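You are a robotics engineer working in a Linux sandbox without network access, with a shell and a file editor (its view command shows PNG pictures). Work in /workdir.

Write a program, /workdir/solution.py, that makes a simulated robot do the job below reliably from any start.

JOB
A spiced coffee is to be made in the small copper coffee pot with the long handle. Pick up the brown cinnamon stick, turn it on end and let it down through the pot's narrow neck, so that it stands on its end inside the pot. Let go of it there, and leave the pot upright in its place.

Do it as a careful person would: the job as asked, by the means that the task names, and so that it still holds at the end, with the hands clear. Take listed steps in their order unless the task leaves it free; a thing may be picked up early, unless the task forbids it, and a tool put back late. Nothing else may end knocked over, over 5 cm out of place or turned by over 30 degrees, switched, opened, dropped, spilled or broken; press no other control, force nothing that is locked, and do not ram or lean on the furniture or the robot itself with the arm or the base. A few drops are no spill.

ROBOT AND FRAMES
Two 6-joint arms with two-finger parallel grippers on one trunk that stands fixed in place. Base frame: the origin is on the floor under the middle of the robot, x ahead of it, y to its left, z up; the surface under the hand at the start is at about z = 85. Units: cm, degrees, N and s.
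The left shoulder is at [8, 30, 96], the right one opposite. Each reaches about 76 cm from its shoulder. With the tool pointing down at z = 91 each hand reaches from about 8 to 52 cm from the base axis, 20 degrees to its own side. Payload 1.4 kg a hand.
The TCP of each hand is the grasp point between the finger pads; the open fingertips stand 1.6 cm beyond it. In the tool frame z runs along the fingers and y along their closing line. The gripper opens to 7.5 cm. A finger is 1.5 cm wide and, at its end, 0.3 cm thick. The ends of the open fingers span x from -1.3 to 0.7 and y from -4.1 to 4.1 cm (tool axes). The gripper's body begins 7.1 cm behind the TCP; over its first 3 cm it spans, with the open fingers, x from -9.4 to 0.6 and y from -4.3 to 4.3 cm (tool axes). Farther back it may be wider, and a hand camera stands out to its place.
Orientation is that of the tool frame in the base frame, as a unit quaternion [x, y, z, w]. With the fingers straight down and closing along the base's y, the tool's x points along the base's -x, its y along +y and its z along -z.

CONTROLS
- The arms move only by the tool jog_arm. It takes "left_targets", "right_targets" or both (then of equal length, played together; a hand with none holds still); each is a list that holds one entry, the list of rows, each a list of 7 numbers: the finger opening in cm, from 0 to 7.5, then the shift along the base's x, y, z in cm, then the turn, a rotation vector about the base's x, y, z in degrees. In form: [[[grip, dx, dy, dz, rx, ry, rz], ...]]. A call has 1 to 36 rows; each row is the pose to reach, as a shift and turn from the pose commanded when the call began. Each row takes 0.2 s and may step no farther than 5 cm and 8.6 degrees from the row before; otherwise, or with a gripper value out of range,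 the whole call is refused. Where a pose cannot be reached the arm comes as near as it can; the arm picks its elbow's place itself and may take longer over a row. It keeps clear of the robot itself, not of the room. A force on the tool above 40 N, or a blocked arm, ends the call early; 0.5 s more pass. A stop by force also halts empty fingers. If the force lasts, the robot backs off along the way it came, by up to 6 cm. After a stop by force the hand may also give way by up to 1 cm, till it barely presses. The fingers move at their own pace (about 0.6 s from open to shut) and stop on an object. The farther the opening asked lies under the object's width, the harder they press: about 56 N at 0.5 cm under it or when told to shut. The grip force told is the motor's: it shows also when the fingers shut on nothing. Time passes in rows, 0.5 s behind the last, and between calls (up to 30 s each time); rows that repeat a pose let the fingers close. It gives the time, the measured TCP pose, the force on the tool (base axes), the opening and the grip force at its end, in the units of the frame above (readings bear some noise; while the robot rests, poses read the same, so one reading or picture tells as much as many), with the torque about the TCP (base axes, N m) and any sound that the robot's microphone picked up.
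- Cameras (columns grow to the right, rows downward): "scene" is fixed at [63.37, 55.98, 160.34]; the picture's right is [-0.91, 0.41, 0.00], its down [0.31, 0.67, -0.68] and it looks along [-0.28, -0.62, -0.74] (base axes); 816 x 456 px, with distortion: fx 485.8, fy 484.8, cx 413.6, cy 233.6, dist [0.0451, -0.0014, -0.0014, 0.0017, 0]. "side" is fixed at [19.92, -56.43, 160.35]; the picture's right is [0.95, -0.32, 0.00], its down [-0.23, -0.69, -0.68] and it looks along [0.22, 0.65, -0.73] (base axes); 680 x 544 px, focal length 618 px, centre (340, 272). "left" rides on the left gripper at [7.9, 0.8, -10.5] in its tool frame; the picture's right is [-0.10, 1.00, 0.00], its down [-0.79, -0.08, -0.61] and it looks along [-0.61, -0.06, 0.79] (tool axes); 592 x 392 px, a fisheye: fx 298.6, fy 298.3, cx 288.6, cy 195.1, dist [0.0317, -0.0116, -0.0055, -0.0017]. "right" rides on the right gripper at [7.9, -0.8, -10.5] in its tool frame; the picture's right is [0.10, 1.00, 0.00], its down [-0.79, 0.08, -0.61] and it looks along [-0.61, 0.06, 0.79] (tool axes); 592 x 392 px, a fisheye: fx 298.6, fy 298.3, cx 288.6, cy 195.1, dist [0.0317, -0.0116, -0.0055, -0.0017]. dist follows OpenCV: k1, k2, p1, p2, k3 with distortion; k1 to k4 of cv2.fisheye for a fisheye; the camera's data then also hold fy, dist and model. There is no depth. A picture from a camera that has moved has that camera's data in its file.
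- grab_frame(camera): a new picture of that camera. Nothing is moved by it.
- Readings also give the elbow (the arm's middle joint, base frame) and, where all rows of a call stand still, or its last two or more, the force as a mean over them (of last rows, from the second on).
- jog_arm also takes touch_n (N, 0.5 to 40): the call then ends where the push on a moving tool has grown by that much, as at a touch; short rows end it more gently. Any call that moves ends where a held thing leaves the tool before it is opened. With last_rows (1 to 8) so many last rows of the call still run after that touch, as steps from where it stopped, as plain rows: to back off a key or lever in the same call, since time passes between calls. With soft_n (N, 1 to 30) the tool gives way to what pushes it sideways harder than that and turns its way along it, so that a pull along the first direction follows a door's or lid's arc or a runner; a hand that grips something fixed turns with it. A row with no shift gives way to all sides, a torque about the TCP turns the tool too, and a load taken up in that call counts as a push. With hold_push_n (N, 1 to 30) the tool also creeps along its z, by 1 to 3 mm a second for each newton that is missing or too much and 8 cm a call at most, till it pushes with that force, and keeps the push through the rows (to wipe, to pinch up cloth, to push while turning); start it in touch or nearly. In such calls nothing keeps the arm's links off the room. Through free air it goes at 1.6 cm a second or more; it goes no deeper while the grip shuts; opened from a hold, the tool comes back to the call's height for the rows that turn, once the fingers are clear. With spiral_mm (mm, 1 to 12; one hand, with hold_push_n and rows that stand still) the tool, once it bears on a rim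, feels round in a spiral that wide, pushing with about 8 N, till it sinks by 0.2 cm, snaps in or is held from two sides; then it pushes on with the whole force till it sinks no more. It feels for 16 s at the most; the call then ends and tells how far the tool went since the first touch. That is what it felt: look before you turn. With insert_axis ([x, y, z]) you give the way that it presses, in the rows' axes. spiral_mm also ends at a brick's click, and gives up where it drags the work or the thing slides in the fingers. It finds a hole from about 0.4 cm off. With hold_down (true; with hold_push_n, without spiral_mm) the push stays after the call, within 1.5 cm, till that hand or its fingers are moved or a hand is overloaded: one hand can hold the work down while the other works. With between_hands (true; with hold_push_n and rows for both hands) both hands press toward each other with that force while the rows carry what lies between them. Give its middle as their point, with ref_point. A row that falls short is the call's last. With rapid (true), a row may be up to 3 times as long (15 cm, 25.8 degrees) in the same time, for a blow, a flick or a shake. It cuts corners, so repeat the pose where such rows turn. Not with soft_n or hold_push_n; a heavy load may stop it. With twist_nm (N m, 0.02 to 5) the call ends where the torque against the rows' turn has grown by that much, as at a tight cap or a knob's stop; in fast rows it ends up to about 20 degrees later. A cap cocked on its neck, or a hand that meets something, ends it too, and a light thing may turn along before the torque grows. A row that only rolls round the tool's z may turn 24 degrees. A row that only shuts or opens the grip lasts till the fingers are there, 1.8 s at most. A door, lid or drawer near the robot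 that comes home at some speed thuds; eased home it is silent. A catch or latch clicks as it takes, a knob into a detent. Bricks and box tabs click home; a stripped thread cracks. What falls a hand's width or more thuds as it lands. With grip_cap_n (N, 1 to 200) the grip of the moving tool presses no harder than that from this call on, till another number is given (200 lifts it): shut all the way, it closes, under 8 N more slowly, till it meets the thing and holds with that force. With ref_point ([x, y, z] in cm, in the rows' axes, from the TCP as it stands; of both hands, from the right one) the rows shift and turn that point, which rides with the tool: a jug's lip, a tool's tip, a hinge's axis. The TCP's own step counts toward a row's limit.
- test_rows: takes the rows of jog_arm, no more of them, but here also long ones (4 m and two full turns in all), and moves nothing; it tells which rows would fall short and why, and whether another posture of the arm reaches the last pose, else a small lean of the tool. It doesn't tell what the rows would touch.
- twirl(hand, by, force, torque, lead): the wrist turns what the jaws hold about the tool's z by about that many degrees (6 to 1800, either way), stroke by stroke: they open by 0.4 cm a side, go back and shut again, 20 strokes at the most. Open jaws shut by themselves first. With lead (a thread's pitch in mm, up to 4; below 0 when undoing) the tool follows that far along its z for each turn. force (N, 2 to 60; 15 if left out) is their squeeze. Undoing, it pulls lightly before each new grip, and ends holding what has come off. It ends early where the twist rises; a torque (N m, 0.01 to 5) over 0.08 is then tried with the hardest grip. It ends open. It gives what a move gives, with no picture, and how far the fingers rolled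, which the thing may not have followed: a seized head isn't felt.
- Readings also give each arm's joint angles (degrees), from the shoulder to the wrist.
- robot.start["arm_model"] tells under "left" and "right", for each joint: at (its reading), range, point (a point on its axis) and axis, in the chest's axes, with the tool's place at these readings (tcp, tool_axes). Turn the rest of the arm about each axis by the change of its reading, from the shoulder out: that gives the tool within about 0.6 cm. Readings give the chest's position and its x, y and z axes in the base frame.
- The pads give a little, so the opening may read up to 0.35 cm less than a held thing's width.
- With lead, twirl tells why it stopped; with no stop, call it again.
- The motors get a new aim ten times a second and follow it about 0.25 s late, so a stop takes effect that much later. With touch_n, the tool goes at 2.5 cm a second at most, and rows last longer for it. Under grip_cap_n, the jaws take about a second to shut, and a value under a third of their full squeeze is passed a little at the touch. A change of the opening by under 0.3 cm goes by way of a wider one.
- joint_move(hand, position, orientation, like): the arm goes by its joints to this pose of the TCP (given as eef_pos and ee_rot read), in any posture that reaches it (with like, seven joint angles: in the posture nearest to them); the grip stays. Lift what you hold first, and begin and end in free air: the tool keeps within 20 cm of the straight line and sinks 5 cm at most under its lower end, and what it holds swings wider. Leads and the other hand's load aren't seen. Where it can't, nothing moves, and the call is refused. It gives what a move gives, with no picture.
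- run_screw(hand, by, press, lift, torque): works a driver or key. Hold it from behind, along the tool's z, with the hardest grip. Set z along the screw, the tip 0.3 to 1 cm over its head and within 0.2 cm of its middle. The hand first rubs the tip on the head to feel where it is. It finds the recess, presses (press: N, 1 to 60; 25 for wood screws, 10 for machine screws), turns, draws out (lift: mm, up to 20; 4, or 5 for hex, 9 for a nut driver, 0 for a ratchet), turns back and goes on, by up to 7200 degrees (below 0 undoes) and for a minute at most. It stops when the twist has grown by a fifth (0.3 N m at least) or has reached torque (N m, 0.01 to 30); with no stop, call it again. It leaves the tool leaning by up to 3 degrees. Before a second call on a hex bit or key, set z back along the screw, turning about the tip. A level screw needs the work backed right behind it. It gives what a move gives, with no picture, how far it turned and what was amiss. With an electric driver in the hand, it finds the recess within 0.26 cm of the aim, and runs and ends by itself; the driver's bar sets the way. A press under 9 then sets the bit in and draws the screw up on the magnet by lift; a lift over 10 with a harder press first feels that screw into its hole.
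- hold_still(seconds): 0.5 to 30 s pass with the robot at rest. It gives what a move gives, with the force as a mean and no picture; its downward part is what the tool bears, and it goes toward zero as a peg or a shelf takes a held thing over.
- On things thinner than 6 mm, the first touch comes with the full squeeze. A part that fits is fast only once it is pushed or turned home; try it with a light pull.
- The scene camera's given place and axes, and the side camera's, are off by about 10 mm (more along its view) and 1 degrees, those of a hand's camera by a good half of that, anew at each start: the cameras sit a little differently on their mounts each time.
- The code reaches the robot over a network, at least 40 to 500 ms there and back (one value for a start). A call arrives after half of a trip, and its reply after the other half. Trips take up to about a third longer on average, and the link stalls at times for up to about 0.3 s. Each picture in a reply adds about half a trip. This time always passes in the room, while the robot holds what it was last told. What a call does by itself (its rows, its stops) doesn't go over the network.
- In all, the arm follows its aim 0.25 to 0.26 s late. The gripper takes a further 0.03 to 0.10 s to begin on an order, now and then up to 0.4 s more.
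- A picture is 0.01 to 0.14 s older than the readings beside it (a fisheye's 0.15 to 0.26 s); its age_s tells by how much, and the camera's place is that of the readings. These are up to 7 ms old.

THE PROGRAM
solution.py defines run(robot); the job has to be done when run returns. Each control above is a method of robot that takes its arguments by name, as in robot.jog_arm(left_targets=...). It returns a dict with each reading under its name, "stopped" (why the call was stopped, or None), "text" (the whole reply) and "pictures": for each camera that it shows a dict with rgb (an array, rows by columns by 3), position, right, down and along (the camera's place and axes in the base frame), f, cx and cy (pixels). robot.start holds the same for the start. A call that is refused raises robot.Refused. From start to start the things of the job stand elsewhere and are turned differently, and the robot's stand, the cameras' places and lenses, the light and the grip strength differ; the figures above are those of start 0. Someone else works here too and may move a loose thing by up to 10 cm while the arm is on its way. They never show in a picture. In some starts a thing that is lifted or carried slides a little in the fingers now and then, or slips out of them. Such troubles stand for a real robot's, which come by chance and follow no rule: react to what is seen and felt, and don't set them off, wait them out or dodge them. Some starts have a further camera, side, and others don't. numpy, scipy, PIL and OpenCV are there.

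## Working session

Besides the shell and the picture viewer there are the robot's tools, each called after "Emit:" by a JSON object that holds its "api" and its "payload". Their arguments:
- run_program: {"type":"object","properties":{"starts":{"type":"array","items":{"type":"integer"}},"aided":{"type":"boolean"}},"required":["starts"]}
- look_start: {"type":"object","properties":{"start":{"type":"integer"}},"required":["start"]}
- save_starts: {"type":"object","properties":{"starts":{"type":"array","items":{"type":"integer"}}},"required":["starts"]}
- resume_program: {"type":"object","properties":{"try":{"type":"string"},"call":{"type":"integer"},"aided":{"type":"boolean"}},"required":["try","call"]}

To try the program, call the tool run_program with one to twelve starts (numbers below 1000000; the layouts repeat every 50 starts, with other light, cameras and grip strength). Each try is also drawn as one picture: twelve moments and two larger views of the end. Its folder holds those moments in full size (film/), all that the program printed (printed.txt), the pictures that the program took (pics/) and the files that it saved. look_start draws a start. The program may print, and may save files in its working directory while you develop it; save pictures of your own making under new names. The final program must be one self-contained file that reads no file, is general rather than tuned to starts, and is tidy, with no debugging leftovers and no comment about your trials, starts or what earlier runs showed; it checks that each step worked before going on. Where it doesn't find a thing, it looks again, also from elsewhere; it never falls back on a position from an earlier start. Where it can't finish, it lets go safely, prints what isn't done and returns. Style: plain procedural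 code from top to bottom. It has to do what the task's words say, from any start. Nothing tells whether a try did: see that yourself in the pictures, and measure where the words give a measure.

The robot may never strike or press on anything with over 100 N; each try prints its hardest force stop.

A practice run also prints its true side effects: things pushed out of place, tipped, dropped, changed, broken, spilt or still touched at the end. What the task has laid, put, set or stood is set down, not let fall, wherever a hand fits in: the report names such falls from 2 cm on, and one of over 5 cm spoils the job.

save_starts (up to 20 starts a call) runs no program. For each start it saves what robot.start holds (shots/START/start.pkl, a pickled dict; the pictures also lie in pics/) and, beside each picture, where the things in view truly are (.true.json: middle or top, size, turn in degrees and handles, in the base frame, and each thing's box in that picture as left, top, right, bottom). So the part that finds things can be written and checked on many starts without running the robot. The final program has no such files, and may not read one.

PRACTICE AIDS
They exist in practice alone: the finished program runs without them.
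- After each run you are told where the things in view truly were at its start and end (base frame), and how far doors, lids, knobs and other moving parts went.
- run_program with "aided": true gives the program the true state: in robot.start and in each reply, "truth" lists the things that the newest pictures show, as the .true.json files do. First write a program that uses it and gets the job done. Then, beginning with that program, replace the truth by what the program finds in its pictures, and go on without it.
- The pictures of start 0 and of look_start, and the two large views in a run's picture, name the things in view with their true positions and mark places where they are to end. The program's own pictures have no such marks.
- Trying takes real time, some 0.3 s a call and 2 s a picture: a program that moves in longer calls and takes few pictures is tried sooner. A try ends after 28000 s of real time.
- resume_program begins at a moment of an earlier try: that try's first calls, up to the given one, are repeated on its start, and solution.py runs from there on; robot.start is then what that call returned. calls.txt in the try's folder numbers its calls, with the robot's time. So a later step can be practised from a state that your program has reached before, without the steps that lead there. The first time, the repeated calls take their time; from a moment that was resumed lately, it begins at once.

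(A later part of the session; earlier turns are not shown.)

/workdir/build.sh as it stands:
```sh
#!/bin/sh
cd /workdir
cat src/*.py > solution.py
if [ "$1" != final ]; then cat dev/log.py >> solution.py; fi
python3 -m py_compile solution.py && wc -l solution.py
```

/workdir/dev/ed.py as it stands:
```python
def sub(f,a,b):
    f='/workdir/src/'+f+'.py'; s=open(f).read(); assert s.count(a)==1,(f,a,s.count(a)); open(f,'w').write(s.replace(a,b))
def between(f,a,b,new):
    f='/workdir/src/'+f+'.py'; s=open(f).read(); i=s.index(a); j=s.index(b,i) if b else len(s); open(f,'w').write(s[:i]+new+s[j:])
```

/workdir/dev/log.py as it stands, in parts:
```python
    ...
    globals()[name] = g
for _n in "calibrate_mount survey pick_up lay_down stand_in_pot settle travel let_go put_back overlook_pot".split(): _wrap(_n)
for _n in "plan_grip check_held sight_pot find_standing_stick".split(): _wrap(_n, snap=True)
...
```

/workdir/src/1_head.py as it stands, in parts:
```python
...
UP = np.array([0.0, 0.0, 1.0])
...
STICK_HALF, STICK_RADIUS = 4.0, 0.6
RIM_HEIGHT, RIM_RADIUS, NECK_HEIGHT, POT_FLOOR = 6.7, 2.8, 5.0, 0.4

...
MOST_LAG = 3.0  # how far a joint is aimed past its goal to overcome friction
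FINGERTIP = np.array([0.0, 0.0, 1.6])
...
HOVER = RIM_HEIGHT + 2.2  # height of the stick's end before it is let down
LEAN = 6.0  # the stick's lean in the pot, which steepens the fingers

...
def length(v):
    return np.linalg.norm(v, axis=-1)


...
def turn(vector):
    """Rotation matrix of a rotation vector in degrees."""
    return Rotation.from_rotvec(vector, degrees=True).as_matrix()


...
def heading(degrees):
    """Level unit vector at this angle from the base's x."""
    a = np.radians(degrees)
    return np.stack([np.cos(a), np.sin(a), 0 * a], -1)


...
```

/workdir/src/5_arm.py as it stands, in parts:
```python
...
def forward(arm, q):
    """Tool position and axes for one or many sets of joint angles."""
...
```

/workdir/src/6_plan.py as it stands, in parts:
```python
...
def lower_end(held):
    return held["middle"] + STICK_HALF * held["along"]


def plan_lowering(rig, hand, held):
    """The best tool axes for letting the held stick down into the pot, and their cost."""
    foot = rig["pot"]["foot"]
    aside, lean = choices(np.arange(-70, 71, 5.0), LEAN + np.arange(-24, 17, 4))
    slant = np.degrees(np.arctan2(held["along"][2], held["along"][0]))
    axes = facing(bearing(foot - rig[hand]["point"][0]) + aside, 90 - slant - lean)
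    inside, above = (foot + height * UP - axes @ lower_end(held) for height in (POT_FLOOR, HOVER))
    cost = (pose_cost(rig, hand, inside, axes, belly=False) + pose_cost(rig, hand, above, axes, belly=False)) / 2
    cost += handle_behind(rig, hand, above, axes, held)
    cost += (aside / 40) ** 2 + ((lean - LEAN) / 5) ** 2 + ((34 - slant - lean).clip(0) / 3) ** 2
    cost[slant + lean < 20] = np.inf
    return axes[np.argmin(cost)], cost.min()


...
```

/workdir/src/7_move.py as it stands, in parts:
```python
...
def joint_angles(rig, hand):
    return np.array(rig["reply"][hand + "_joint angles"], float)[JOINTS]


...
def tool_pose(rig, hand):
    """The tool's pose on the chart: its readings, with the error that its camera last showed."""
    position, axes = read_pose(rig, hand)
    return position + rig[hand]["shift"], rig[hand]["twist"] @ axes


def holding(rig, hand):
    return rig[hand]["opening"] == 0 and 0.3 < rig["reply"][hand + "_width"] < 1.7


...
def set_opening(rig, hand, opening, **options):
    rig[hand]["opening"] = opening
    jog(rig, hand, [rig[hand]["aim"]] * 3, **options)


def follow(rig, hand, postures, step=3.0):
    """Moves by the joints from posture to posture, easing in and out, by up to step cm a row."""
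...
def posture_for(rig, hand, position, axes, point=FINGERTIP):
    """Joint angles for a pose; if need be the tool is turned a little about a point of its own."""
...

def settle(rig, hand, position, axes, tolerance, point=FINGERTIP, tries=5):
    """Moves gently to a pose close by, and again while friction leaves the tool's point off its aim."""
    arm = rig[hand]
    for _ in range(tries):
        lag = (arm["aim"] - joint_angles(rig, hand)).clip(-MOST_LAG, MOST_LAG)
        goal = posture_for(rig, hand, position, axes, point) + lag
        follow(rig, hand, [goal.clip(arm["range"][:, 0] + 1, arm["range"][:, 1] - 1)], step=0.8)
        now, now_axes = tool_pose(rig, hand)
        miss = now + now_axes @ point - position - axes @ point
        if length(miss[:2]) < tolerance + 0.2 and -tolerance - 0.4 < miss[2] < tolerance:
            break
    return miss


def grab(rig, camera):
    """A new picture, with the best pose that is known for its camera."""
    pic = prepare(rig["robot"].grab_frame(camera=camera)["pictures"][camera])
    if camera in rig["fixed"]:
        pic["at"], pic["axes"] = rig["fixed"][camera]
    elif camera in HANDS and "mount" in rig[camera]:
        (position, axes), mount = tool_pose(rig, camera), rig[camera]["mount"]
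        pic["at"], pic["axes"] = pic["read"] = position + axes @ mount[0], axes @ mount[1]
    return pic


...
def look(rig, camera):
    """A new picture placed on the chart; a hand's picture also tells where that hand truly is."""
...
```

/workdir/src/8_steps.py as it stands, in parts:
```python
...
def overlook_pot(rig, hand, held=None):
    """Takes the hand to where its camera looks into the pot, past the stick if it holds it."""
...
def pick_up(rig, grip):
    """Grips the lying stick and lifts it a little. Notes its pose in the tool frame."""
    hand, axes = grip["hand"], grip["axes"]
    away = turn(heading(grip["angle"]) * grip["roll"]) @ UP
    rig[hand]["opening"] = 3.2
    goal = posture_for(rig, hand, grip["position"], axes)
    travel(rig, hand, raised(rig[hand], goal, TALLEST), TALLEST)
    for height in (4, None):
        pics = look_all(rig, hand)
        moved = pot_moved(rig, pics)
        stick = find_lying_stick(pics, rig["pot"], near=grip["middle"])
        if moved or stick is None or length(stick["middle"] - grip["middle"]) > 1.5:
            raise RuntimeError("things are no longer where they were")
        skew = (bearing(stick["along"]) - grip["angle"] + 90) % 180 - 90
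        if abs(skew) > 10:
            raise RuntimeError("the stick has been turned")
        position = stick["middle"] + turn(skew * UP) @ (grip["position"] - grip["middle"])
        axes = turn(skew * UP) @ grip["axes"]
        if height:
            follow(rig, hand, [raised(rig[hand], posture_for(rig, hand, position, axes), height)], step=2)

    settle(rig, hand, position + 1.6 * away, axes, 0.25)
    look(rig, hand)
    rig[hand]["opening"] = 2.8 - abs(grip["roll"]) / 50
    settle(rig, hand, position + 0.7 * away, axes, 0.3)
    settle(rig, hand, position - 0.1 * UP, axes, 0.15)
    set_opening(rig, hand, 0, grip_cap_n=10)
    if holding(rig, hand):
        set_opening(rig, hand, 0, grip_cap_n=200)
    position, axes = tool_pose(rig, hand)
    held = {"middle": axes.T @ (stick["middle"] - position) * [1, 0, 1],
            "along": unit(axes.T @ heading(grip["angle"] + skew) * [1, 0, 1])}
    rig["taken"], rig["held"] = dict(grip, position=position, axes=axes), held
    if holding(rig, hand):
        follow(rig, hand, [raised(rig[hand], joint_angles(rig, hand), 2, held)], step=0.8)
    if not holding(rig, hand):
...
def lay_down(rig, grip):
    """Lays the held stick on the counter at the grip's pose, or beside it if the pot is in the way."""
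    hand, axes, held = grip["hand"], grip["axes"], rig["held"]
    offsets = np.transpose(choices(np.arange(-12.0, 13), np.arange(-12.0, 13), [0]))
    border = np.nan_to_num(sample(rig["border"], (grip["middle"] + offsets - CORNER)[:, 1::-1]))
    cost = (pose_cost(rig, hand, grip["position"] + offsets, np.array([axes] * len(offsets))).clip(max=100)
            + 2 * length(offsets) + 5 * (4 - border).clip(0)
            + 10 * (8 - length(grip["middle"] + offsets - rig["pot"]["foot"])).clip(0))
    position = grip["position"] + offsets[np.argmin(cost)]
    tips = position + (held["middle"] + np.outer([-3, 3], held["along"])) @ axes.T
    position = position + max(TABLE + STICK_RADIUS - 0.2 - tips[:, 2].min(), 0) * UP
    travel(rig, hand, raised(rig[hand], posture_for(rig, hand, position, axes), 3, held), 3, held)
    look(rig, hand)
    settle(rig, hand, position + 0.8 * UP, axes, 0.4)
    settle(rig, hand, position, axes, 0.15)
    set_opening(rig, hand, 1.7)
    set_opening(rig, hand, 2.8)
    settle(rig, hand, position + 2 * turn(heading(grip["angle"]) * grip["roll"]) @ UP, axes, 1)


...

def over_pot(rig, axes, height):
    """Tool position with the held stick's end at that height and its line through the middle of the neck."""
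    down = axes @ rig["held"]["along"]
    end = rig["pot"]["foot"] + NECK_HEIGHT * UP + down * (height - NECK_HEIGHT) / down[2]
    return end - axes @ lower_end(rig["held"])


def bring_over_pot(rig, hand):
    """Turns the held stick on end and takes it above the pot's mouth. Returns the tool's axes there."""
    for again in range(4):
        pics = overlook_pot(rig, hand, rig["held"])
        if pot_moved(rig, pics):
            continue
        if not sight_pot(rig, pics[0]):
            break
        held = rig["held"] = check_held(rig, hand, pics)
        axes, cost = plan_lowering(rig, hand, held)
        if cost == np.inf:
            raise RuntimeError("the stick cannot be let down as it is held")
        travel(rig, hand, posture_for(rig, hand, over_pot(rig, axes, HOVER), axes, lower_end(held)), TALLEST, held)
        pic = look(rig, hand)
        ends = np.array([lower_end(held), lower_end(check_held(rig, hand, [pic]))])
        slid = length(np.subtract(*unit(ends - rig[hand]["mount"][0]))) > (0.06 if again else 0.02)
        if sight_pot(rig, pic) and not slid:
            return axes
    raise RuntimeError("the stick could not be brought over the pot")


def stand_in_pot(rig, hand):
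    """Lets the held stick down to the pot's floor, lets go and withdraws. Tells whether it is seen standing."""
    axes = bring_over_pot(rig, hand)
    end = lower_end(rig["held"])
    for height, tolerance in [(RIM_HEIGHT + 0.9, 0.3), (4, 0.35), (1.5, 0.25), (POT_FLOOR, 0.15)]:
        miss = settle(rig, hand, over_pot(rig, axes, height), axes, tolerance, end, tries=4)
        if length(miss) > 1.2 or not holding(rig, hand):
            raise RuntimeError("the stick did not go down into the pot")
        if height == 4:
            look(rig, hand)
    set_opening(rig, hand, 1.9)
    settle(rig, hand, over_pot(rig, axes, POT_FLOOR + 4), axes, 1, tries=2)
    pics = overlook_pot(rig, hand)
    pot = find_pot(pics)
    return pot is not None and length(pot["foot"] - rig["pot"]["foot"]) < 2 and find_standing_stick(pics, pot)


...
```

```bash
cd /workdir && c(){ sed -E "s/  */ /g; s/'size': \[[^]]*\], //; s/TRUE cinnamon stick/S/; s/TRUE copper coffee pot/P/; s/q \[.*//" | cut -c1-150; }; grep -B12 "! pick_up" runs/011_start7/dbg.txt | grep -E "jog|lag|< settle"| c; for n in 8 14 17 7; do echo == $n; awk '/> stand_in_pot/{p=1} p' runs/011_start$n/dbg.txt | grep -E "jog|TRUE" | grep -B6 -A12 -m1 -E "jog \w+ [0-9]+ \[ *1\.9" | c; done
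```

```text
 162.5 74 jog right 9 [ 3.2 -0.58 -0.08 -3.51 -3.67 3.69 0.62] -> [47.22, 6.27, 88.78] F [-5.0, -7.3, -0.9] w 3.23 0.0 
 162.5 74 lag [ 0.18 1.19 -1.41 0.89 -0.48 -0.04]
 162.5 74 < settle [-0.07 0.02 -0.21]
 164.8 76 jog right 4 [ 2.8 0.03 0.04 -0.89 0.03 0.31 0.45] -> [47.25, 6.45, 88.29] F [-1.2, -2.1, 0.4] w 2.83 0.1 
 164.8 76 lag [ 0.11 0.45 0.85 -0.66 -0.38 -0.42]
 166.1 77 jog right 3 [ 2.8 0. -0.15 -0.34 -0.2 -0. 0.24] -> [47.24, 6.22, 87.0] F [-0.2, 0.0, -0.1] w 2.83 0.1 
 166.1 77 lag [0. 0. 0. 0. 0. 0.]
== 8
 191.3 90 jog left 5 [ 0. -0.06 0.26 1.25 -0.62 -1.26 -0.02] -> [55.15, -1.16, 97.47] F [5.2, -3.4, 0.3] w 0.99 52.2 
 194.3 92 S {'centre': [55.9, -1.0, 90.7], 'yaw': -51.0, 'tilt': 80}
 194.3 92 jog left 8 [ 0. 0.04 0.6 -2.48 -0.15 -0.23 0.74] -> [55.15, -0.62, 95.15] F [5.7, -3.0, 0.3] w 0.99 52.4 
 196.1 93 S {'centre': [55.7, -0.8, 89.4], 'yaw': -51.0, 'tilt': 80}
 196.1 93 jog left 5 [ 0. -0.12 0.18 -1.28 -0.12 0.12 0.21] -> [54.97, -0.37, 93.86] F [4.4, -1.6, 1.3] w 0.99 52.4 
 198.1 94 S {'centre': [56.1, -0.8, 88.5], 'yaw': -37.0, 'tilt': 54}
 198.1 94 jog left 5 [1.9 0. 0. 0. 0. 0. 0. ] -> [54.98, -0.36, 93.86] F [2.8, -2.2, -0.3] w 1.89 0.1 
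 201.1 95 jog left 11 [ 1.9 0.49 -0.6 4.01 -0.12 0.13 0.11] -> [55.53, -0.84, 97.91] F [-1.7, 1.6, -1.5] w 1.89 0.1 
 204.3 96 jog left 12 [ 1.9 -5.32 2.45 3.13 10.76 13.98 19.35] -> [50.25, 1.8, 101.9] F [-5.2, 3.4, -2.6] w 1.89 0.1 
 210.5 101 jog left 14 [ 1.9 -12.15 14.99 5.94 5.15 12.77 9.87] -> [38.39, 16.37, 107.32] F [0.9, -1.5, 0.3] w 1.89 0.0 
 212.7 102 jog left 5 [7.5 0. 0. 0. 0. 0. 0. ] -> [38.23, 16.43, 107.3] F [2.2, -0.8, 0.2] w 7.5 0.0 
 216.5 104 jog left 13 [ 7.5 16.88 -0.6 -2.54 -1.13 -13.39 6.89] -> [54.62, 15.91, 105.16] F [-5.5, 0.2, -3.4] w 7.5 0.0 
 221.9 106 jog left 21 [ 7.5 -23. 14. 7. -0.87 -1.81 -19. ] -> [32.29, 30.11, 112.14] F [2.4, -1.1, 2.8] w 7.5 0.1 
 225.6 107 jog right 14 [ 7.5 6.14 11.9 -4.99 -8.51 14.21 -15.31] -> [37.87, -18.33, 107.01] F [-3.4, -1.6, -2.5] w 7.5 0.1 
 229.5 109 jog right 14 [ 7.5 16.86 2.1 -2.01 5.42 -13.47 -3.58] -> [54.6, -16.04, 105.15] F [-6.6, -0.5, -3.8] w 7.5 0.1 
 235.1 111 jog right 22 [ 7.5 -23. -14. 7. 0.87 -1.81 19. ] -> [32.39, -30.13, 112.18] F [2.0, 1.0, 3.4] w 7.5 0.1 
 246.7 116 jog left 4 [ 7.5 -0.1 1.07 1.65 -1.4 -3.13 -0.11] -> [32.02, 31.17, 113.39] F [0.2, -1.1, -1.6] w 7.5 0.1 
 248.3 117 jog right 4 [ 7.5 0.17 -1.16 1.07 -0.45 -1.67 -2.36] -> [32.27, -31.11, 112.89] F [0.3, 0.3, -2.9] w 7.5 0.1 
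== 14
 183.2 89 jog right 10 [ 0. -0.52 -0.32 -3.55 0.35 -0.38 0.17] -> [48.76, -19.39, 96.55] F [1.0, 0.6, 2.0] w 1.09 55.3 
 186.1 91 S {'centre': [49.1, -19.8, 90.7], 'yaw': -166.0, 'tilt': 85}
 186.1 91 jog right 8 [ 0. -0.5 -0.11 -2.52 -0.62 -0.17 -0.29] -> [48.34, -19.55, 94.25] F [1.5, 0.4, 1.4] w 1.09 54.6 
 187.8 92 S {'centre': [48.9, -19.8, 89.4], 'yaw': -166.0, 'tilt': 85}
 187.8 92 jog right 5 [ 0. -0.26 -0. -1.26 -0.06 0.06 -0.07] -> [48.15, -19.55, 92.89] F [-1.7, -1.5, 0.8] w 1.09 55.0 
 189.7 93 S {'centre': [48.8, -19.5, 88.5], 'yaw': -157.0, 'tilt': 112}
 189.7 93 jog right 5 [1.9 0. 0. 0. 0. 0. 0. ] -> [48.14, -19.57, 92.88] F [-0.8, 0.1, 0.9] w 1.89 0.0 
 192.7 94 jog right 11 [ 1.9 0.7 0.28 4.11 0.16 0.01 -0.07] -> [48.75, -19.37, 95.98] F [-0.7, -0.4, -2.1] w 1.89 0.1 
 196.4 95 jog right 15 [ 1.9 -3.01 0.29 4.79 -7.29 33.45 1.23] -> [45.74, -19.2, 101.66] F [-1.6, -0.8, 0.0] w 1.89 0.0 
 200.5 100 jog left 4 [ 7.5 -0.08 0.9 1.02 -0.2 -1.39 0.53] -> [32.02, 30.94, 112.69] F [-0.5, -1.8, -2.5] w 7.5 0.1 
 205.0 101 jog right 18 [ 1.9 -13.65 -11.05 11.39 7.91 -23.9 19.63] -> [32.4, -30.09, 112.79] F [2.2, 0.7, 2.7] w 1.89 0.1 
 207.2 102 jog right 5 [7.5 0. 0. 0. 0. 0. 0. ] -> [32.34, -30.06, 112.87] F [1.2, 0.0, 1.0] w 7.5 0.1 
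== 17
 201.5 94 jog right 5 [ 0. -0.3 -0.05 -1.18 0.2 0.27 -0.03] -> [58.01, -13.59, 92.29] F [0.1, -0.7, 1.9] w 0.99 54.0 
 203.0 95 S {'centre': [58.4, -13.3, 89.4], 'yaw': -160.0, 'tilt': 81}
 203.0 95 P {'centre': [53.5, -13.4, 90.4], 'yaw': -177.0, 'tilt': 0}
 203.0 95 jog right 3 [ 0. -0.07 0.01 -0.31 0.1 0.34 0.03] -> [57.92, -13.6, 91.88] F [0.1, 0.7, 3.3] w 0.99 54.3 
 205.0 96 S {'centre': [58.3, -13.0, 88.5], 'yaw': -150.0, 'tilt': 114}
 205.0 96 P {'centre': [53.5, -13.4, 90.4], 'yaw': -178.0, 'tilt': 0}
 205.0 96 jog right 5 [1.9 0. 0. 0. 0. 0. 0. ] -> [57.92, -13.56, 91.91] F [-3.6, -1.0, 1.2] w 1.87 0.0 
 208.0 97 P {'centre': [53.5, -13.4, 90.4], 'yaw': -177.0, 'tilt': 0}
 208.0 97 jog right 11 [ 1.9 0.78 0.25 4.1 0.01 0.21 -0.12] -> [58.39, -13.48, 94.67] F [-2.2, -0.2, -1.6] w 1.87 0.0 
 211.0 98 jog right 11 [ 1.9 -4.32 -1.16 4.65 -8.19 19.15 -5.43] -> [54.27, -14.72, 100.37] F [-1.7, -1.3, -0.3] w 1.87 0.1 
 215.7 103 jog left 4 [ 7.5 -0.29 0.63 0.74 -1.28 0.27 -0.66] -> [31.65, 30.54, 112.68] F [-1.2, -1.8, -3.8] w 7.49 0.2 
 221.1 104 jog right 23 [ 1.9 -22.27 -15.89 12.31 5.1 -7.78 17.91] -> [32.15, -30.51, 112.32] F [2.2, -0.8, 3.5] w 1.87 0.1 
 223.3 105 jog right 5 [7.5 0. 0. 0. 0. 0. 0. ] -> [32.11, -30.47, 112.28] F [1.1, 0.9, 0.3] w 7.49 0.1 
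== 7
 291.0 129 jog right 9 [ 0. -0.17 -0.73 -2.99 -0.16 -1.13 -0.15] -> [58.64, -13.83, 96.18] F [5.2, 1.6, 0.1] w 0.97 60.5 
 293.9 131 S {'centre': [58.7, -13.5, 90.6], 'yaw': 62.0, 'tilt': 80}
 293.9 131 jog right 7 [ 0. -0.26 -0.45 -2.31 0.32 -0.36 -0.18] -> [58.41, -14.26, 93.95] F [6.3, 1.5, 0.8] w 0.97 59.8 
 295.8 132 S {'centre': [58.7, -13.9, 89.5], 'yaw': 63.0, 'tilt': 80}
 295.8 132 jog right 5 [ 0. -0.11 -0.21 -1.16 0.3 0.1 0.16] -> [58.32, -14.63, 92.92] F [2.9, 0.0, -0.9] w 0.97 60.0 
 297.8 133 S {'centre': [58.3, -12.8, 89.0], 'yaw': 93.0, 'tilt': 70}
 297.8 133 jog right 5 [1.9 0. 0. 0. 0. 0. 0. ] -> [58.3, -14.64, 92.9] F [5.1, 0.1, 0.2] w 1.87 0.0 
 300.6 134 jog right 10 [1.9 0.25 0.84 3.94 0.1 0.31 0.09] -> [58.57, -13.98, 96.41] F [-2.2, 0.3, -2.0] w 1.87 0.1 
 305.2 135 jog right 19 [ 1.9 -3.74 -0.07 2.74 -11.44 21.18 -50.41] -> [54.8, -14.0, 100.43] F [-6.5, -2.7, -2.1] w 1.87 0.1 
 310.1 140 jog left 4 [ 7.5 -0.56 1.26 0.51 1.26 2.11 -1.47] -> [31.67, 31.22, 112.27] F [-1.4, -2.3, -3.2] w 7.5 0.0 
 315.9 141 jog right 25 [ 1.9 -22.76 -16.46 13.11 4.96 -11.87 27.87] -> [32.31, -30.4, 113.2] F [1.9, 0.7, 2.4] w 1.87 0.1 
 318.2 142 jog right 5 [7.5 0. 0. 0. 0. 0. 0. ] -> [32.21, -30.42, 113.17] F [1.7, 1.0, 1.8] w 7.5 0.0 
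```

```bash
cd /workdir && python3 - <<'EOF'
exec(open('dev/ed.py').read())
between('7_move','def settle(','def grab(','''def shoulder_swing(arm, point, rise):
    """The change of posture that raises a point of the hand by that much at the shoulder alone."""
    lever = length((point - arm["point"][0])[:2]) - length((arm["point"][1] - arm["point"][0])[:2])
    return np.array([0, -np.degrees(rise / lever), 0, 0, 0, 0])


def settle(rig, hand, position, axes, tolerance, point=FINGERTIP, rise=0.0):
    """Moves gently to a pose close by, or rise above it, and again while friction leaves the tool's point off."""
    arm = rig[hand]
    goal = posture_for(rig, hand, position, axes, point) + shoulder_swing(arm, position, rise)
    for _ in range(4):
        lag = (arm["aim"] - joint_angles(rig, hand)).clip(-MOST_LAG, MOST_LAG)
        follow(rig, hand, [(goal + lag).clip(arm["range"][:, 0] + 1, arm["range"][:, 1] - 1)], step=0.6)
        positions, axes = forward(arm, np.array([joint_angles(rig, hand), goal]))
        miss = np.subtract(*(positions + axes @ point))
        if length(miss[:2]) < tolerance and abs(miss[2]) < tolerance + 0.4:
            break
    return length(miss)


def sink(rig, hand, position, axes, point=FINGERTIP):
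    """Lowers the tool's point slowly to its height in this pose, and tells how much too high it stays.

    Only the shoulder moves, so that no other joint breaks loose from its friction with a jerk.
    """
    arm = rig[hand]
    for tries_left in range(4, -1, -1):
        now, now_axes = tool_pose(rig, hand)
        gap = (now + now_axes @ point - position - axes @ point)[2]
        if gap < 0.1 or not tries_left or arm["aim"][1] - joint_angles(rig, hand)[1] > MOST_LAG:
            return gap
        follow(rig, hand, [arm["aim"] + shoulder_swing(arm, now, -max(gap, 0.2))], step=0.3)


''')
between('8_steps','    settle(rig, hand, position + 1.6 * away','    set_opening(rig, hand, 0, grip_cap_n=10)','''    rig[hand]["opening"] = 2.8 - abs(grip["roll"]) / 50
    settle(rig, hand, position, axes, 0.25, rise=1.8)
    look(rig, hand)
    sink(rig, hand, position, axes)
''')
sub('8_steps','''    away = turn(heading(grip["angle"]) * grip["roll"]) @ UP
''','')
sub('8_steps','grip_cap_n=10','grip_cap_n=15')
sub('8_steps','''    settle(rig, hand, position + 0.8 * UP, axes, 0.4)
    settle(rig, hand, position, axes, 0.15)
''','''    settle(rig, hand, position, axes, 0.8, rise=1.5)
    sink(rig, hand, position, axes)
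''')
sub('8_steps','''    settle(rig, hand, position + 2 * turn(heading(grip["angle"]) * grip["roll"]) @ UP, axes, 1)
''','''    settle(rig, hand, position, axes, 1.5, rise=3)
''')
between('8_steps','def over_pot(','def bring_over_pot(','''def over_pot(rig, axes, height):
    """Tool position with the held stick's end at that height and its line through the neck.

    Deep down, the line goes nearer to the side that the stick leans to, so that it has little room to tip.
    """
    down = axes @ rig["held"]["along"]
    aside = -(down * [1, 1, 0]) / max(length(down[:2]), 0.07) * 0.7 * (1 - height / HOVER)
    end = rig["pot"]["foot"] + aside + NECK_HEIGHT * UP + down * (height - NECK_HEIGHT) / down[2]
    return end - axes @ lower_end(rig["held"])


''')
between('8_steps','    for height, tolerance in [(RIM','    pics = overlook_pot(rig, hand)\n','''    for height, rise in [(RIM_HEIGHT + 1.2, 0), (4, 0), (POT_FLOOR, 1.3)]:
        miss = settle(rig, hand, over_pot(rig, axes, height), axes, 0.3, end, rise)
        if miss > 1.2 or not holding(rig, hand):
            raise RuntimeError("the stick did not go down into the pot")
        if height == 4:
            look(rig, hand)
    if sink(rig, hand, over_pot(rig, axes, POT_FLOOR), axes, end) > 1:
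        raise RuntimeError("the stick did not reach the pot's floor")
    set_opening(rig, hand, 1.9)
    settle(rig, hand, over_pot(rig, axes, POT_FLOOR + 4), axes, 1)
''')
sub('1_head','LEAN = 6.0','LEAN = 5.0')
sub('1_head','6.7, 2.8, 5.0, 0.4','6.7, 2.8, 5.0, 0.45')
sub('6_plan','(34 - slant - lean)','(31 - slant - lean)')
EOF
sed -i 's/let_go put_back overlook_pot/let_go sink overlook_pot/' dev/log.py; ./build.sh
```

```text
1224 solution.py
```

Emit:
{"api": "run_program", "payload": {"starts": [7,8,18,19,20,22], "aided": true}}

```text
start 7: the program ran to its end; ended at 236 s after 103 calls; force stops 0; side effects: none; picture: runs/012_start7/film.png
truly, at the start (base frame, cm): cinnamon stick middle [56.7, 17.2, 85.6], turned 147.0 degrees; copper coffee pot middle [59.7, -18.5, 90.4], turned -79.0 degrees; crockery cupboard left drawer middle [68.1, -39.7, 72.1], slid to 0.0 (shut 0.0, open 35.9); coffee cup middle [74.2, -22.0, 87.5], turned -180.0 degrees; brass mortar middle [77.0, 25.0, 89.6], turned -180.0 degrees; cutlery chest top drawer middle [67.5, 8.3, 72.0], slid to 0.0 (shut 0.0, open 35.9); spirit burner middle [78.2, -42.0, 89.7], turned -90.0 degrees; wick snuffer middle [76.5, -50.1, 86.2], turned 10.0 degrees; nut cracker middle [78.0, 50.0, 88.4], turned -90.0 degrees
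truly, at the end (base frame, cm): cinnamon stick middle [59.4, -12.7, 89.3], turned 51.0 degrees; copper coffee pot middle [59.7, -18.5, 90.4], turned -79.0 degrees
truly, parts that move: crockery cupboard left drawer slides from 0 (shut) to 359 (open) mm: 0 at the start, 0 to 0 on the way, 0 at the end; cutlery chest top drawer slides from 0 (shut) to 359 (open) mm: 0 at the start, 0 to 0 on the way, 0 at the end; cutlery chest second drawer slides from 0 (shut) to 359 (open) mm: 0 at the start, 0 to 0 on the way, 0 at the end
The cinnamon stick stands in the pot.

start 8: the program ran to its end; ended at 225 s after 102 calls; force stops 0; side effects: none; picture: runs/012_start8/film.png
truly, at the start (base frame, cm): cinnamon stick middle [48.5, 21.8, 85.6], turned 170.0 degrees; copper coffee pot middle [54.4, 3.9, 90.4], turned 109.0 degrees; brass mortar middle [72.0, 30.0, 89.6], turned -180.0 degrees; coffee cup middle [69.2, -17.0, 87.5], turned -180.0 degrees; wick snuffer middle [71.5, -45.1, 86.2], turned 10.0 degrees; spirit burner middle [73.2, -37.0, 89.7], turned -90.0 degrees; brass pestle middle [74.7, 11.0, 86.7], turned -90.0 degrees; nut cracker middle [73.0, 55.0, 88.4], turned -90.0 degrees; cutlery chest second drawer middle [62.4, 13.3, 56.2], slid to 0.0 (shut 0.0, open 35.9)
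truly, at the end (base frame, cm): cinnamon stick middle [56.6, -1.9, 89.2], turned -33.0 degrees; copper coffee pot middle [54.4, 3.9, 90.4], turned 110.0 degrees
truly, parts that move: cutlery chest second drawer slides from 0 (shut) to 359 (open) mm: 0 at the start, 0 to 0 on the way, 0 at the end; cutlery chest top drawer slides from 0 (shut) to 359 (open) mm: 0 at the start, 0 to 0 on the way, 0 at the end; right balance pan turns from -9 (shut) to 9 (open) degrees: 0 at the start, 0 to 0 on the way, 0 at the end; crockery cupboard left drawer slides from 0 (shut) to 359 (open) mm: 0 at the start, 0 to 0 on the way, 0 at the end; balance beam turns from -7 (shut) to 7 (open) degrees: 0 at the start, 0 to 0 on the way, 0 at the end
The cinnamon stick stands in the pot.

start 18: the program ran to its end; ended at 125 s after 60 calls; force stops 0; side effects: none; picture: runs/012_start18/film.png
truly, at the start (base frame, cm): cinnamon stick middle [54.3, -7.6, 85.6], turned 89.0 degrees; copper coffee pot middle [47.6, -32.4, 90.4], turned -121.0 degrees; brass mortar middle [67.0, 25.0, 89.6], turned -180.0 degrees; cutlery chest top drawer middle [57.5, 8.3, 72.0], slid to 0.0 (shut 0.0, open 35.9); crockery cupboard left drawer middle [58.1, -39.7, 72.1], slid to 0.0 (shut 0.0, open 35.9); coffee cup middle [64.2, -22.0, 87.5], turned -180.0 degrees; nut cracker middle [68.0, 50.0, 88.4], turned -90.0 degrees; brass pestle middle [69.7, 6.0, 86.7], turned -90.0 degrees; spirit burner middle [68.2, -42.0, 89.7], turned -90.0 degrees; wick snuffer middle [66.5, -50.1, 86.2], turned 10.0 degrees; vegetable cupboard right drawer middle [58.1, 56.3, 61.6], slid to 0.0 (shut 0.0, open 35.9); cracker lever middle [68.0, 59.1, 101.8], turned to -80.0 degrees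 (shut -80.0, open 0.0); cutlery chest second drawer middle [57.4, 8.3, 56.2], slid to 0.0 (shut 0.0, open 35.9); saucer middle [83.0, 30.0, 85.8], turned -180.0 degrees; brass weight middle [80.0, 14.0, 86.3], turned -90.0 degrees; garlic clove middle [83.0, 29.9, 86.1], turned 180.0 degrees
truly, at the end (base frame, cm): cinnamon stick middle [50.9, -27.1, 89.2], turned -139.0 degrees; copper coffee pot middle [47.6, -32.4, 90.4], turned -121.0 degrees; coffee cup middle [64.2, -22.0, 87.5], turned -180.0 degrees; brass mortar middle [67.0, 25.0, 89.6], turned -180.0 degrees
truly, parts that move: cutlery chest top drawer slides from 0 (shut) to 359 (open) mm: 0 at the start, 0 to 0 on the way, 0 at the end; crockery cupboard left drawer slides from 0 (shut) to 359 (open) mm: 0 at the start, 0 to 0 on the way, 0 at the end; vegetable cupboard right drawer slides from 0 (shut) to 359 (open) mm: 0 at the start, 0 to 0 on the way, 0 at the end; cracker lever turns from -80 (shut) to 0 (open) degrees: -80 at the start, -80 to -80 on the way, -80 at the end; cutlery chest second drawer slides from 0 (shut) to 359 (open) mm: 0 at the start, 0 to 0 on the way, 0 at the end; right balance pan turns from -9 (shut) to 9 (open) degrees: 0 at the start, 0 to 0 on the way, 0 at the end; left balance pan turns from -9 (shut) to 9 (open) degrees: 0 at the start, 0 to 0 on the way, 0 at the end; balance beam turns from -7 (shut) to 7 (open) degrees: 0 at the start, 0 to 0 on the way, 0 at the end
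The cinnamon stick stands in the pot.

start 19: the program ran to its end; ended at 238 s after 103 calls; force stops 0; side effects: none; picture: runs/012_start19/film.png
truly, at the start (base frame, cm): cinnamon stick middle [46.6, 8.9, 85.6], turned 15.0 degrees; copper coffee pot middle [57.9, -10.7, 90.4], turned 175.0 degrees; crockery cupboard left drawer middle [68.1, -34.7, 72.1], slid to 0.0 (shut 0.0, open 35.9); cutlery chest top drawer middle [67.5, 13.3, 72.0], slid to 0.0 (shut 0.0, open 35.9); coffee cup middle [74.2, -17.0, 87.5], turned -180.0 degrees; brass mortar middle [77.0, 30.0, 89.6], turned -180.0 degrees; wick snuffer middle [76.5, -45.1, 86.2], turned 10.0 degrees; spirit burner middle [78.2, -37.0, 89.7], turned -90.0 degrees; brass pestle middle [79.7, 11.0, 86.7], turned -90.0 degrees
truly, at the end (base frame, cm): cinnamon stick middle [64.0, -10.5, 89.2], turned -156.0 degrees; copper coffee pot middle [57.9, -10.7, 90.4], turned 175.0 degrees
truly, parts that move: crockery cupboard left drawer slides from 0 (shut) to 359 (open) mm: 0 at the start, 0 to 0 on the way, 0 at the end; cutlery chest top drawer slides from 0 (shut) to 359 (open) mm: 0 at the start, 0 to 0 on the way, 0 at the end; cutlery chest second drawer slides from 0 (shut) to 359 (open) mm: 0 at the start, 0 to 0 on the way, 0 at the end; right balance pan turns from -9 (shut) to 9 (open) degrees: 0 at the start, 0 to 0 on the way, 0 at the end
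The cinnamon stick stands in the pot.

start 20: the program ran to its end; ended at 808 s after 332 calls; force stops 0; side effects: none; picture: runs/012_start20/film.png
truly, at the start (base frame, cm): cinnamon stick middle [48.7, -5.9, 85.6], turned 75.0 degrees; copper coffee pot middle [60.9, -9.4, 90.4], turned 158.0 degrees; coffee cup middle [69.2, -22.0, 87.5], turned -180.0 degrees; brass mortar middle [72.0, 25.0, 89.6], turned -180.0 degrees; spirit burner middle [73.2, -42.0, 89.7], turned -90.0 degrees; wick snuffer middle [71.5, -50.1, 86.2], turned 10.0 degrees; nut cracker middle [73.0, 50.0, 88.4], turned -90.0 degrees; brass pestle middle [74.7, 6.0, 86.7], turned -90.0 degrees; vegetable cupboard right drawer middle [63.1, 56.3, 61.6], slid to 0.0 (shut 0.0, open 35.9)
truly, at the end (base frame, cm): cinnamon stick middle [48.7, -5.9, 85.6], turned 75.0 degrees; copper coffee pot middle [53.5, -4.2, 90.4], turned 155.0 degrees
truly, parts that move: vegetable cupboard right drawer slides from 0 (shut) to 359 (open) mm: 0 at the start, 0 to 0 on the way, 0 at the end; cracker lever turns from -80 (shut) to 0 (open) degrees: -80 at the start, -80 to -80 on the way, -80 at the end; cutlery chest top drawer slides from 0 (shut) to 359 (open) mm: 0 at the start, 0 to 0 on the way, 0 at the end; crockery cupboard left drawer slides from 0 (shut) to 359 (open) mm: 0 at the start, 0 to 0 on the way, 0 at the end; cutlery chest second drawer slides from 0 (shut) to 359 (open) mm: 0 at the start, 0 to 0 on the way, 0 at the end; right balance pan turns from -9 (shut) to 9 (open) degrees: 0 at the start, 0 to 0 on the way, 0 at the end; left balance pan turns from -9 (shut) to 9 (open) degrees: 0 at the start, 0 to 0 on the way, 0 at the end
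Trouble: things are no longer where they were
Trouble: things are no longer where they were
Trouble: things are no longer where they were
Trouble: things are no longer where they were
Trouble: things are no longer where they were
Trouble: things are no longer where they were
Trouble: things are no longer where they were
Trouble: things are no longer where they were
Trouble: things are no longer where they were
Trouble: things are no longer where they were
Not done: the stick is not seen standing in the pot.

start 22: the program ran to its end; ended at 232 s after 113 calls; force stops 0; side effects: none; picture: runs/012_start22/film.png
truly, at the start (base frame, cm): cinnamon stick middle [54.4, 23.5, 85.6], turned -173.0 degrees; copper coffee pot middle [51.0, -7.5, 90.4], turned -68.0 degrees; crockery cupboard left drawer middle [68.1, -34.7, 72.1], slid to 0.0 (shut 0.0, open 35.9); cutlery chest top drawer middle [67.5, 13.3, 72.0], slid to 0.0 (shut 0.0, open 35.9); brass mortar middle [77.0, 30.0, 89.6], turned -180.0 degrees; coffee cup middle [74.2, -17.0, 87.5], turned -180.0 degrees; wick snuffer middle [76.5, -45.1, 86.2], turned 10.0 degrees; spirit burner middle [78.2, -37.0, 89.7], turned -90.0 degrees; brass pestle middle [79.7, 11.0, 86.7], turned -90.0 degrees
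truly, at the end (base frame, cm): cinnamon stick middle [48.1, -2.1, 89.2], turned 144.0 degrees; copper coffee pot middle [50.9, -7.6, 90.4], turned -68.0 degrees
truly, parts that move: crockery cupboard left drawer slides from 0 (shut) to 359 (open) mm: 0 at the start, 0 to 0 on the way, 0 at the end; cutlery chest top drawer slides from 0 (shut) to 359 (open) mm: 0 at the start, 0 to 0 on the way, 0 at the end; cutlery chest second drawer slides from 0 (shut) to 359 (open) mm: 0 at the start, 0 to 0 on the way, 0 at the end
The cinnamon stick stands in the pot.
```

```bash
cd /workdir && python3 dev/sum.py 012; cat > dev/sinks.py <<'EOF'
import sys,glob,re
for d in sorted(glob.glob(f'runs/{sys.argv[1]}*')):
    z=None; on=False; out=''
    for l in open(d+'/dbg.txt'):
        m=re.search(r'jog \w+ \d+ \[(.*?)\] -> (\[.*?\]) F (\[.*?\])',l)
        if m:
            nz=eval(m[2])[2]
            if on: out+=f' {float(m[1].split()[3]):.1f}>{nz-z:.2f}(F{eval(m[3])[2]:.0f})'
            z=nz
        if '> sink' in l: on=True
        if '< sink' in l: on=False; out+=' gap '+l.split()[-1]+' |'
    print(d[9:],out)
EOF
python3 dev/sinks.py 012
```

```text
012_start7 236.1s Lrelay r[0, 0] s-22 c[0, 6] | REND r[0] s30 c[5] | o | REL z89.7 off0.6 lean9 | o => z89.3 lean15
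012_start8 225.2s Lrelay r[0, 0] s0 c[0, 3] | LEND r[0] s30 c[3] | o | REL z89.4 off0.7 lean9 | o => z89.2 lean18
012_start18 124.7s REND r[0] s30 c[4] | o | REL z89.5 off0.5 lean7 | o => z89.2 lean17
012_start19 238.1s Lrelay r[0, 0] s-15 c[0, 3] | REND r[0] s30 c[3] | o | REL z89.4 off0.6 lean9 | o => z89.2 lean17
012_start20 807.5s Rrelay r[12, 0] s-45 c[6, 3] | [28] POT [-7.4  5.2  0. ] tilt 0 | [32]  pick_up ('things are no longer where they were') | Rrelay r[4, 0] s-45 c[3, 4] | [65]  pick_up ('things are no longer where they were') | Rrelay r[2, 0] s-45 c[2, 4] | [98]  pick_up ('things are no longer where they were') | Rrelay r[4, 0] s-45 c[3, 4] | [131]  pick_up ('things are no longer where they were') | Rrelay r[2, 0] s-45 c[2, 4] | [164]  pick_up ('things are no longer where they were') | Rrelay r[4, 0] s-45 c[3, 4] | [197]  pick_up ('things are no longer where they were') | Rrelay r[2, 0] s-45 c[2, 4] | [230]  pick_up ('things are no longer where they were') | Rrelay r[4, 0] s-45 c[3, 4] | [263]  pick_up ('things are no longer where they were') | Rrelay r[0, 0] s-45 c[3, 3] | [296]  pick_up ('things are no longer where they were') | Rrelay r[4, 0] s-45 c[3, 4] | [329]  pick_up ('things are no longer where they were') => z85.6 lean90
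012_start22 231.5s Lrelay r[0, 0] s-15 c[0, 4] | LEND r[0] s30 c[4] | o | REL z89.6 off0.1 lean0 | o => z89.2 lean17
start18  -1.9>-1.96(F-0) gap -0.07 | -1.1>-1.09(F0) gap 0.03 |
start19  -2.0>-2.11(F-0) gap -0.09 | -1.6>-1.45(F-1) -0.2>-0.25(F1) gap -0.13 | -2.1>-2.26(F0) gap -0.13 | -1.6>-0.35(F2) -1.3>-0.72(F1) -0.5>-0.74(F1) gap -0.21 |
start20 
start22  -1.9>-1.93(F2) gap -0.02 | -2.4>-2.53(F2) gap -0.13 | -1.9>-2.12(F1) gap -0.15 | -1.2>-1.13(F1) gap 0.07 |
start7  -1.6>-1.55(F1) gap 0.03 | -1.9>-1.11(F2) -0.8>-0.79(F1) gap -0.04 | -1.9>-2.09(F0) gap -0.15 | -1.2>-0.41(F-1) -0.8>-0.25(F1) -0.6>-0.50(F2) gap 0.08 |
start8  -1.9>-1.99(F-0) gap -0.05 | -2.1>-1.62(F1) -0.5>-0.54(F1) gap -0.07 | -2.1>-2.58(F1) gap -0.35 | -1.0>-0.16(F0) -0.8>-0.06(F1) -0.8>-0.91(F0) gap -0.12 |
```

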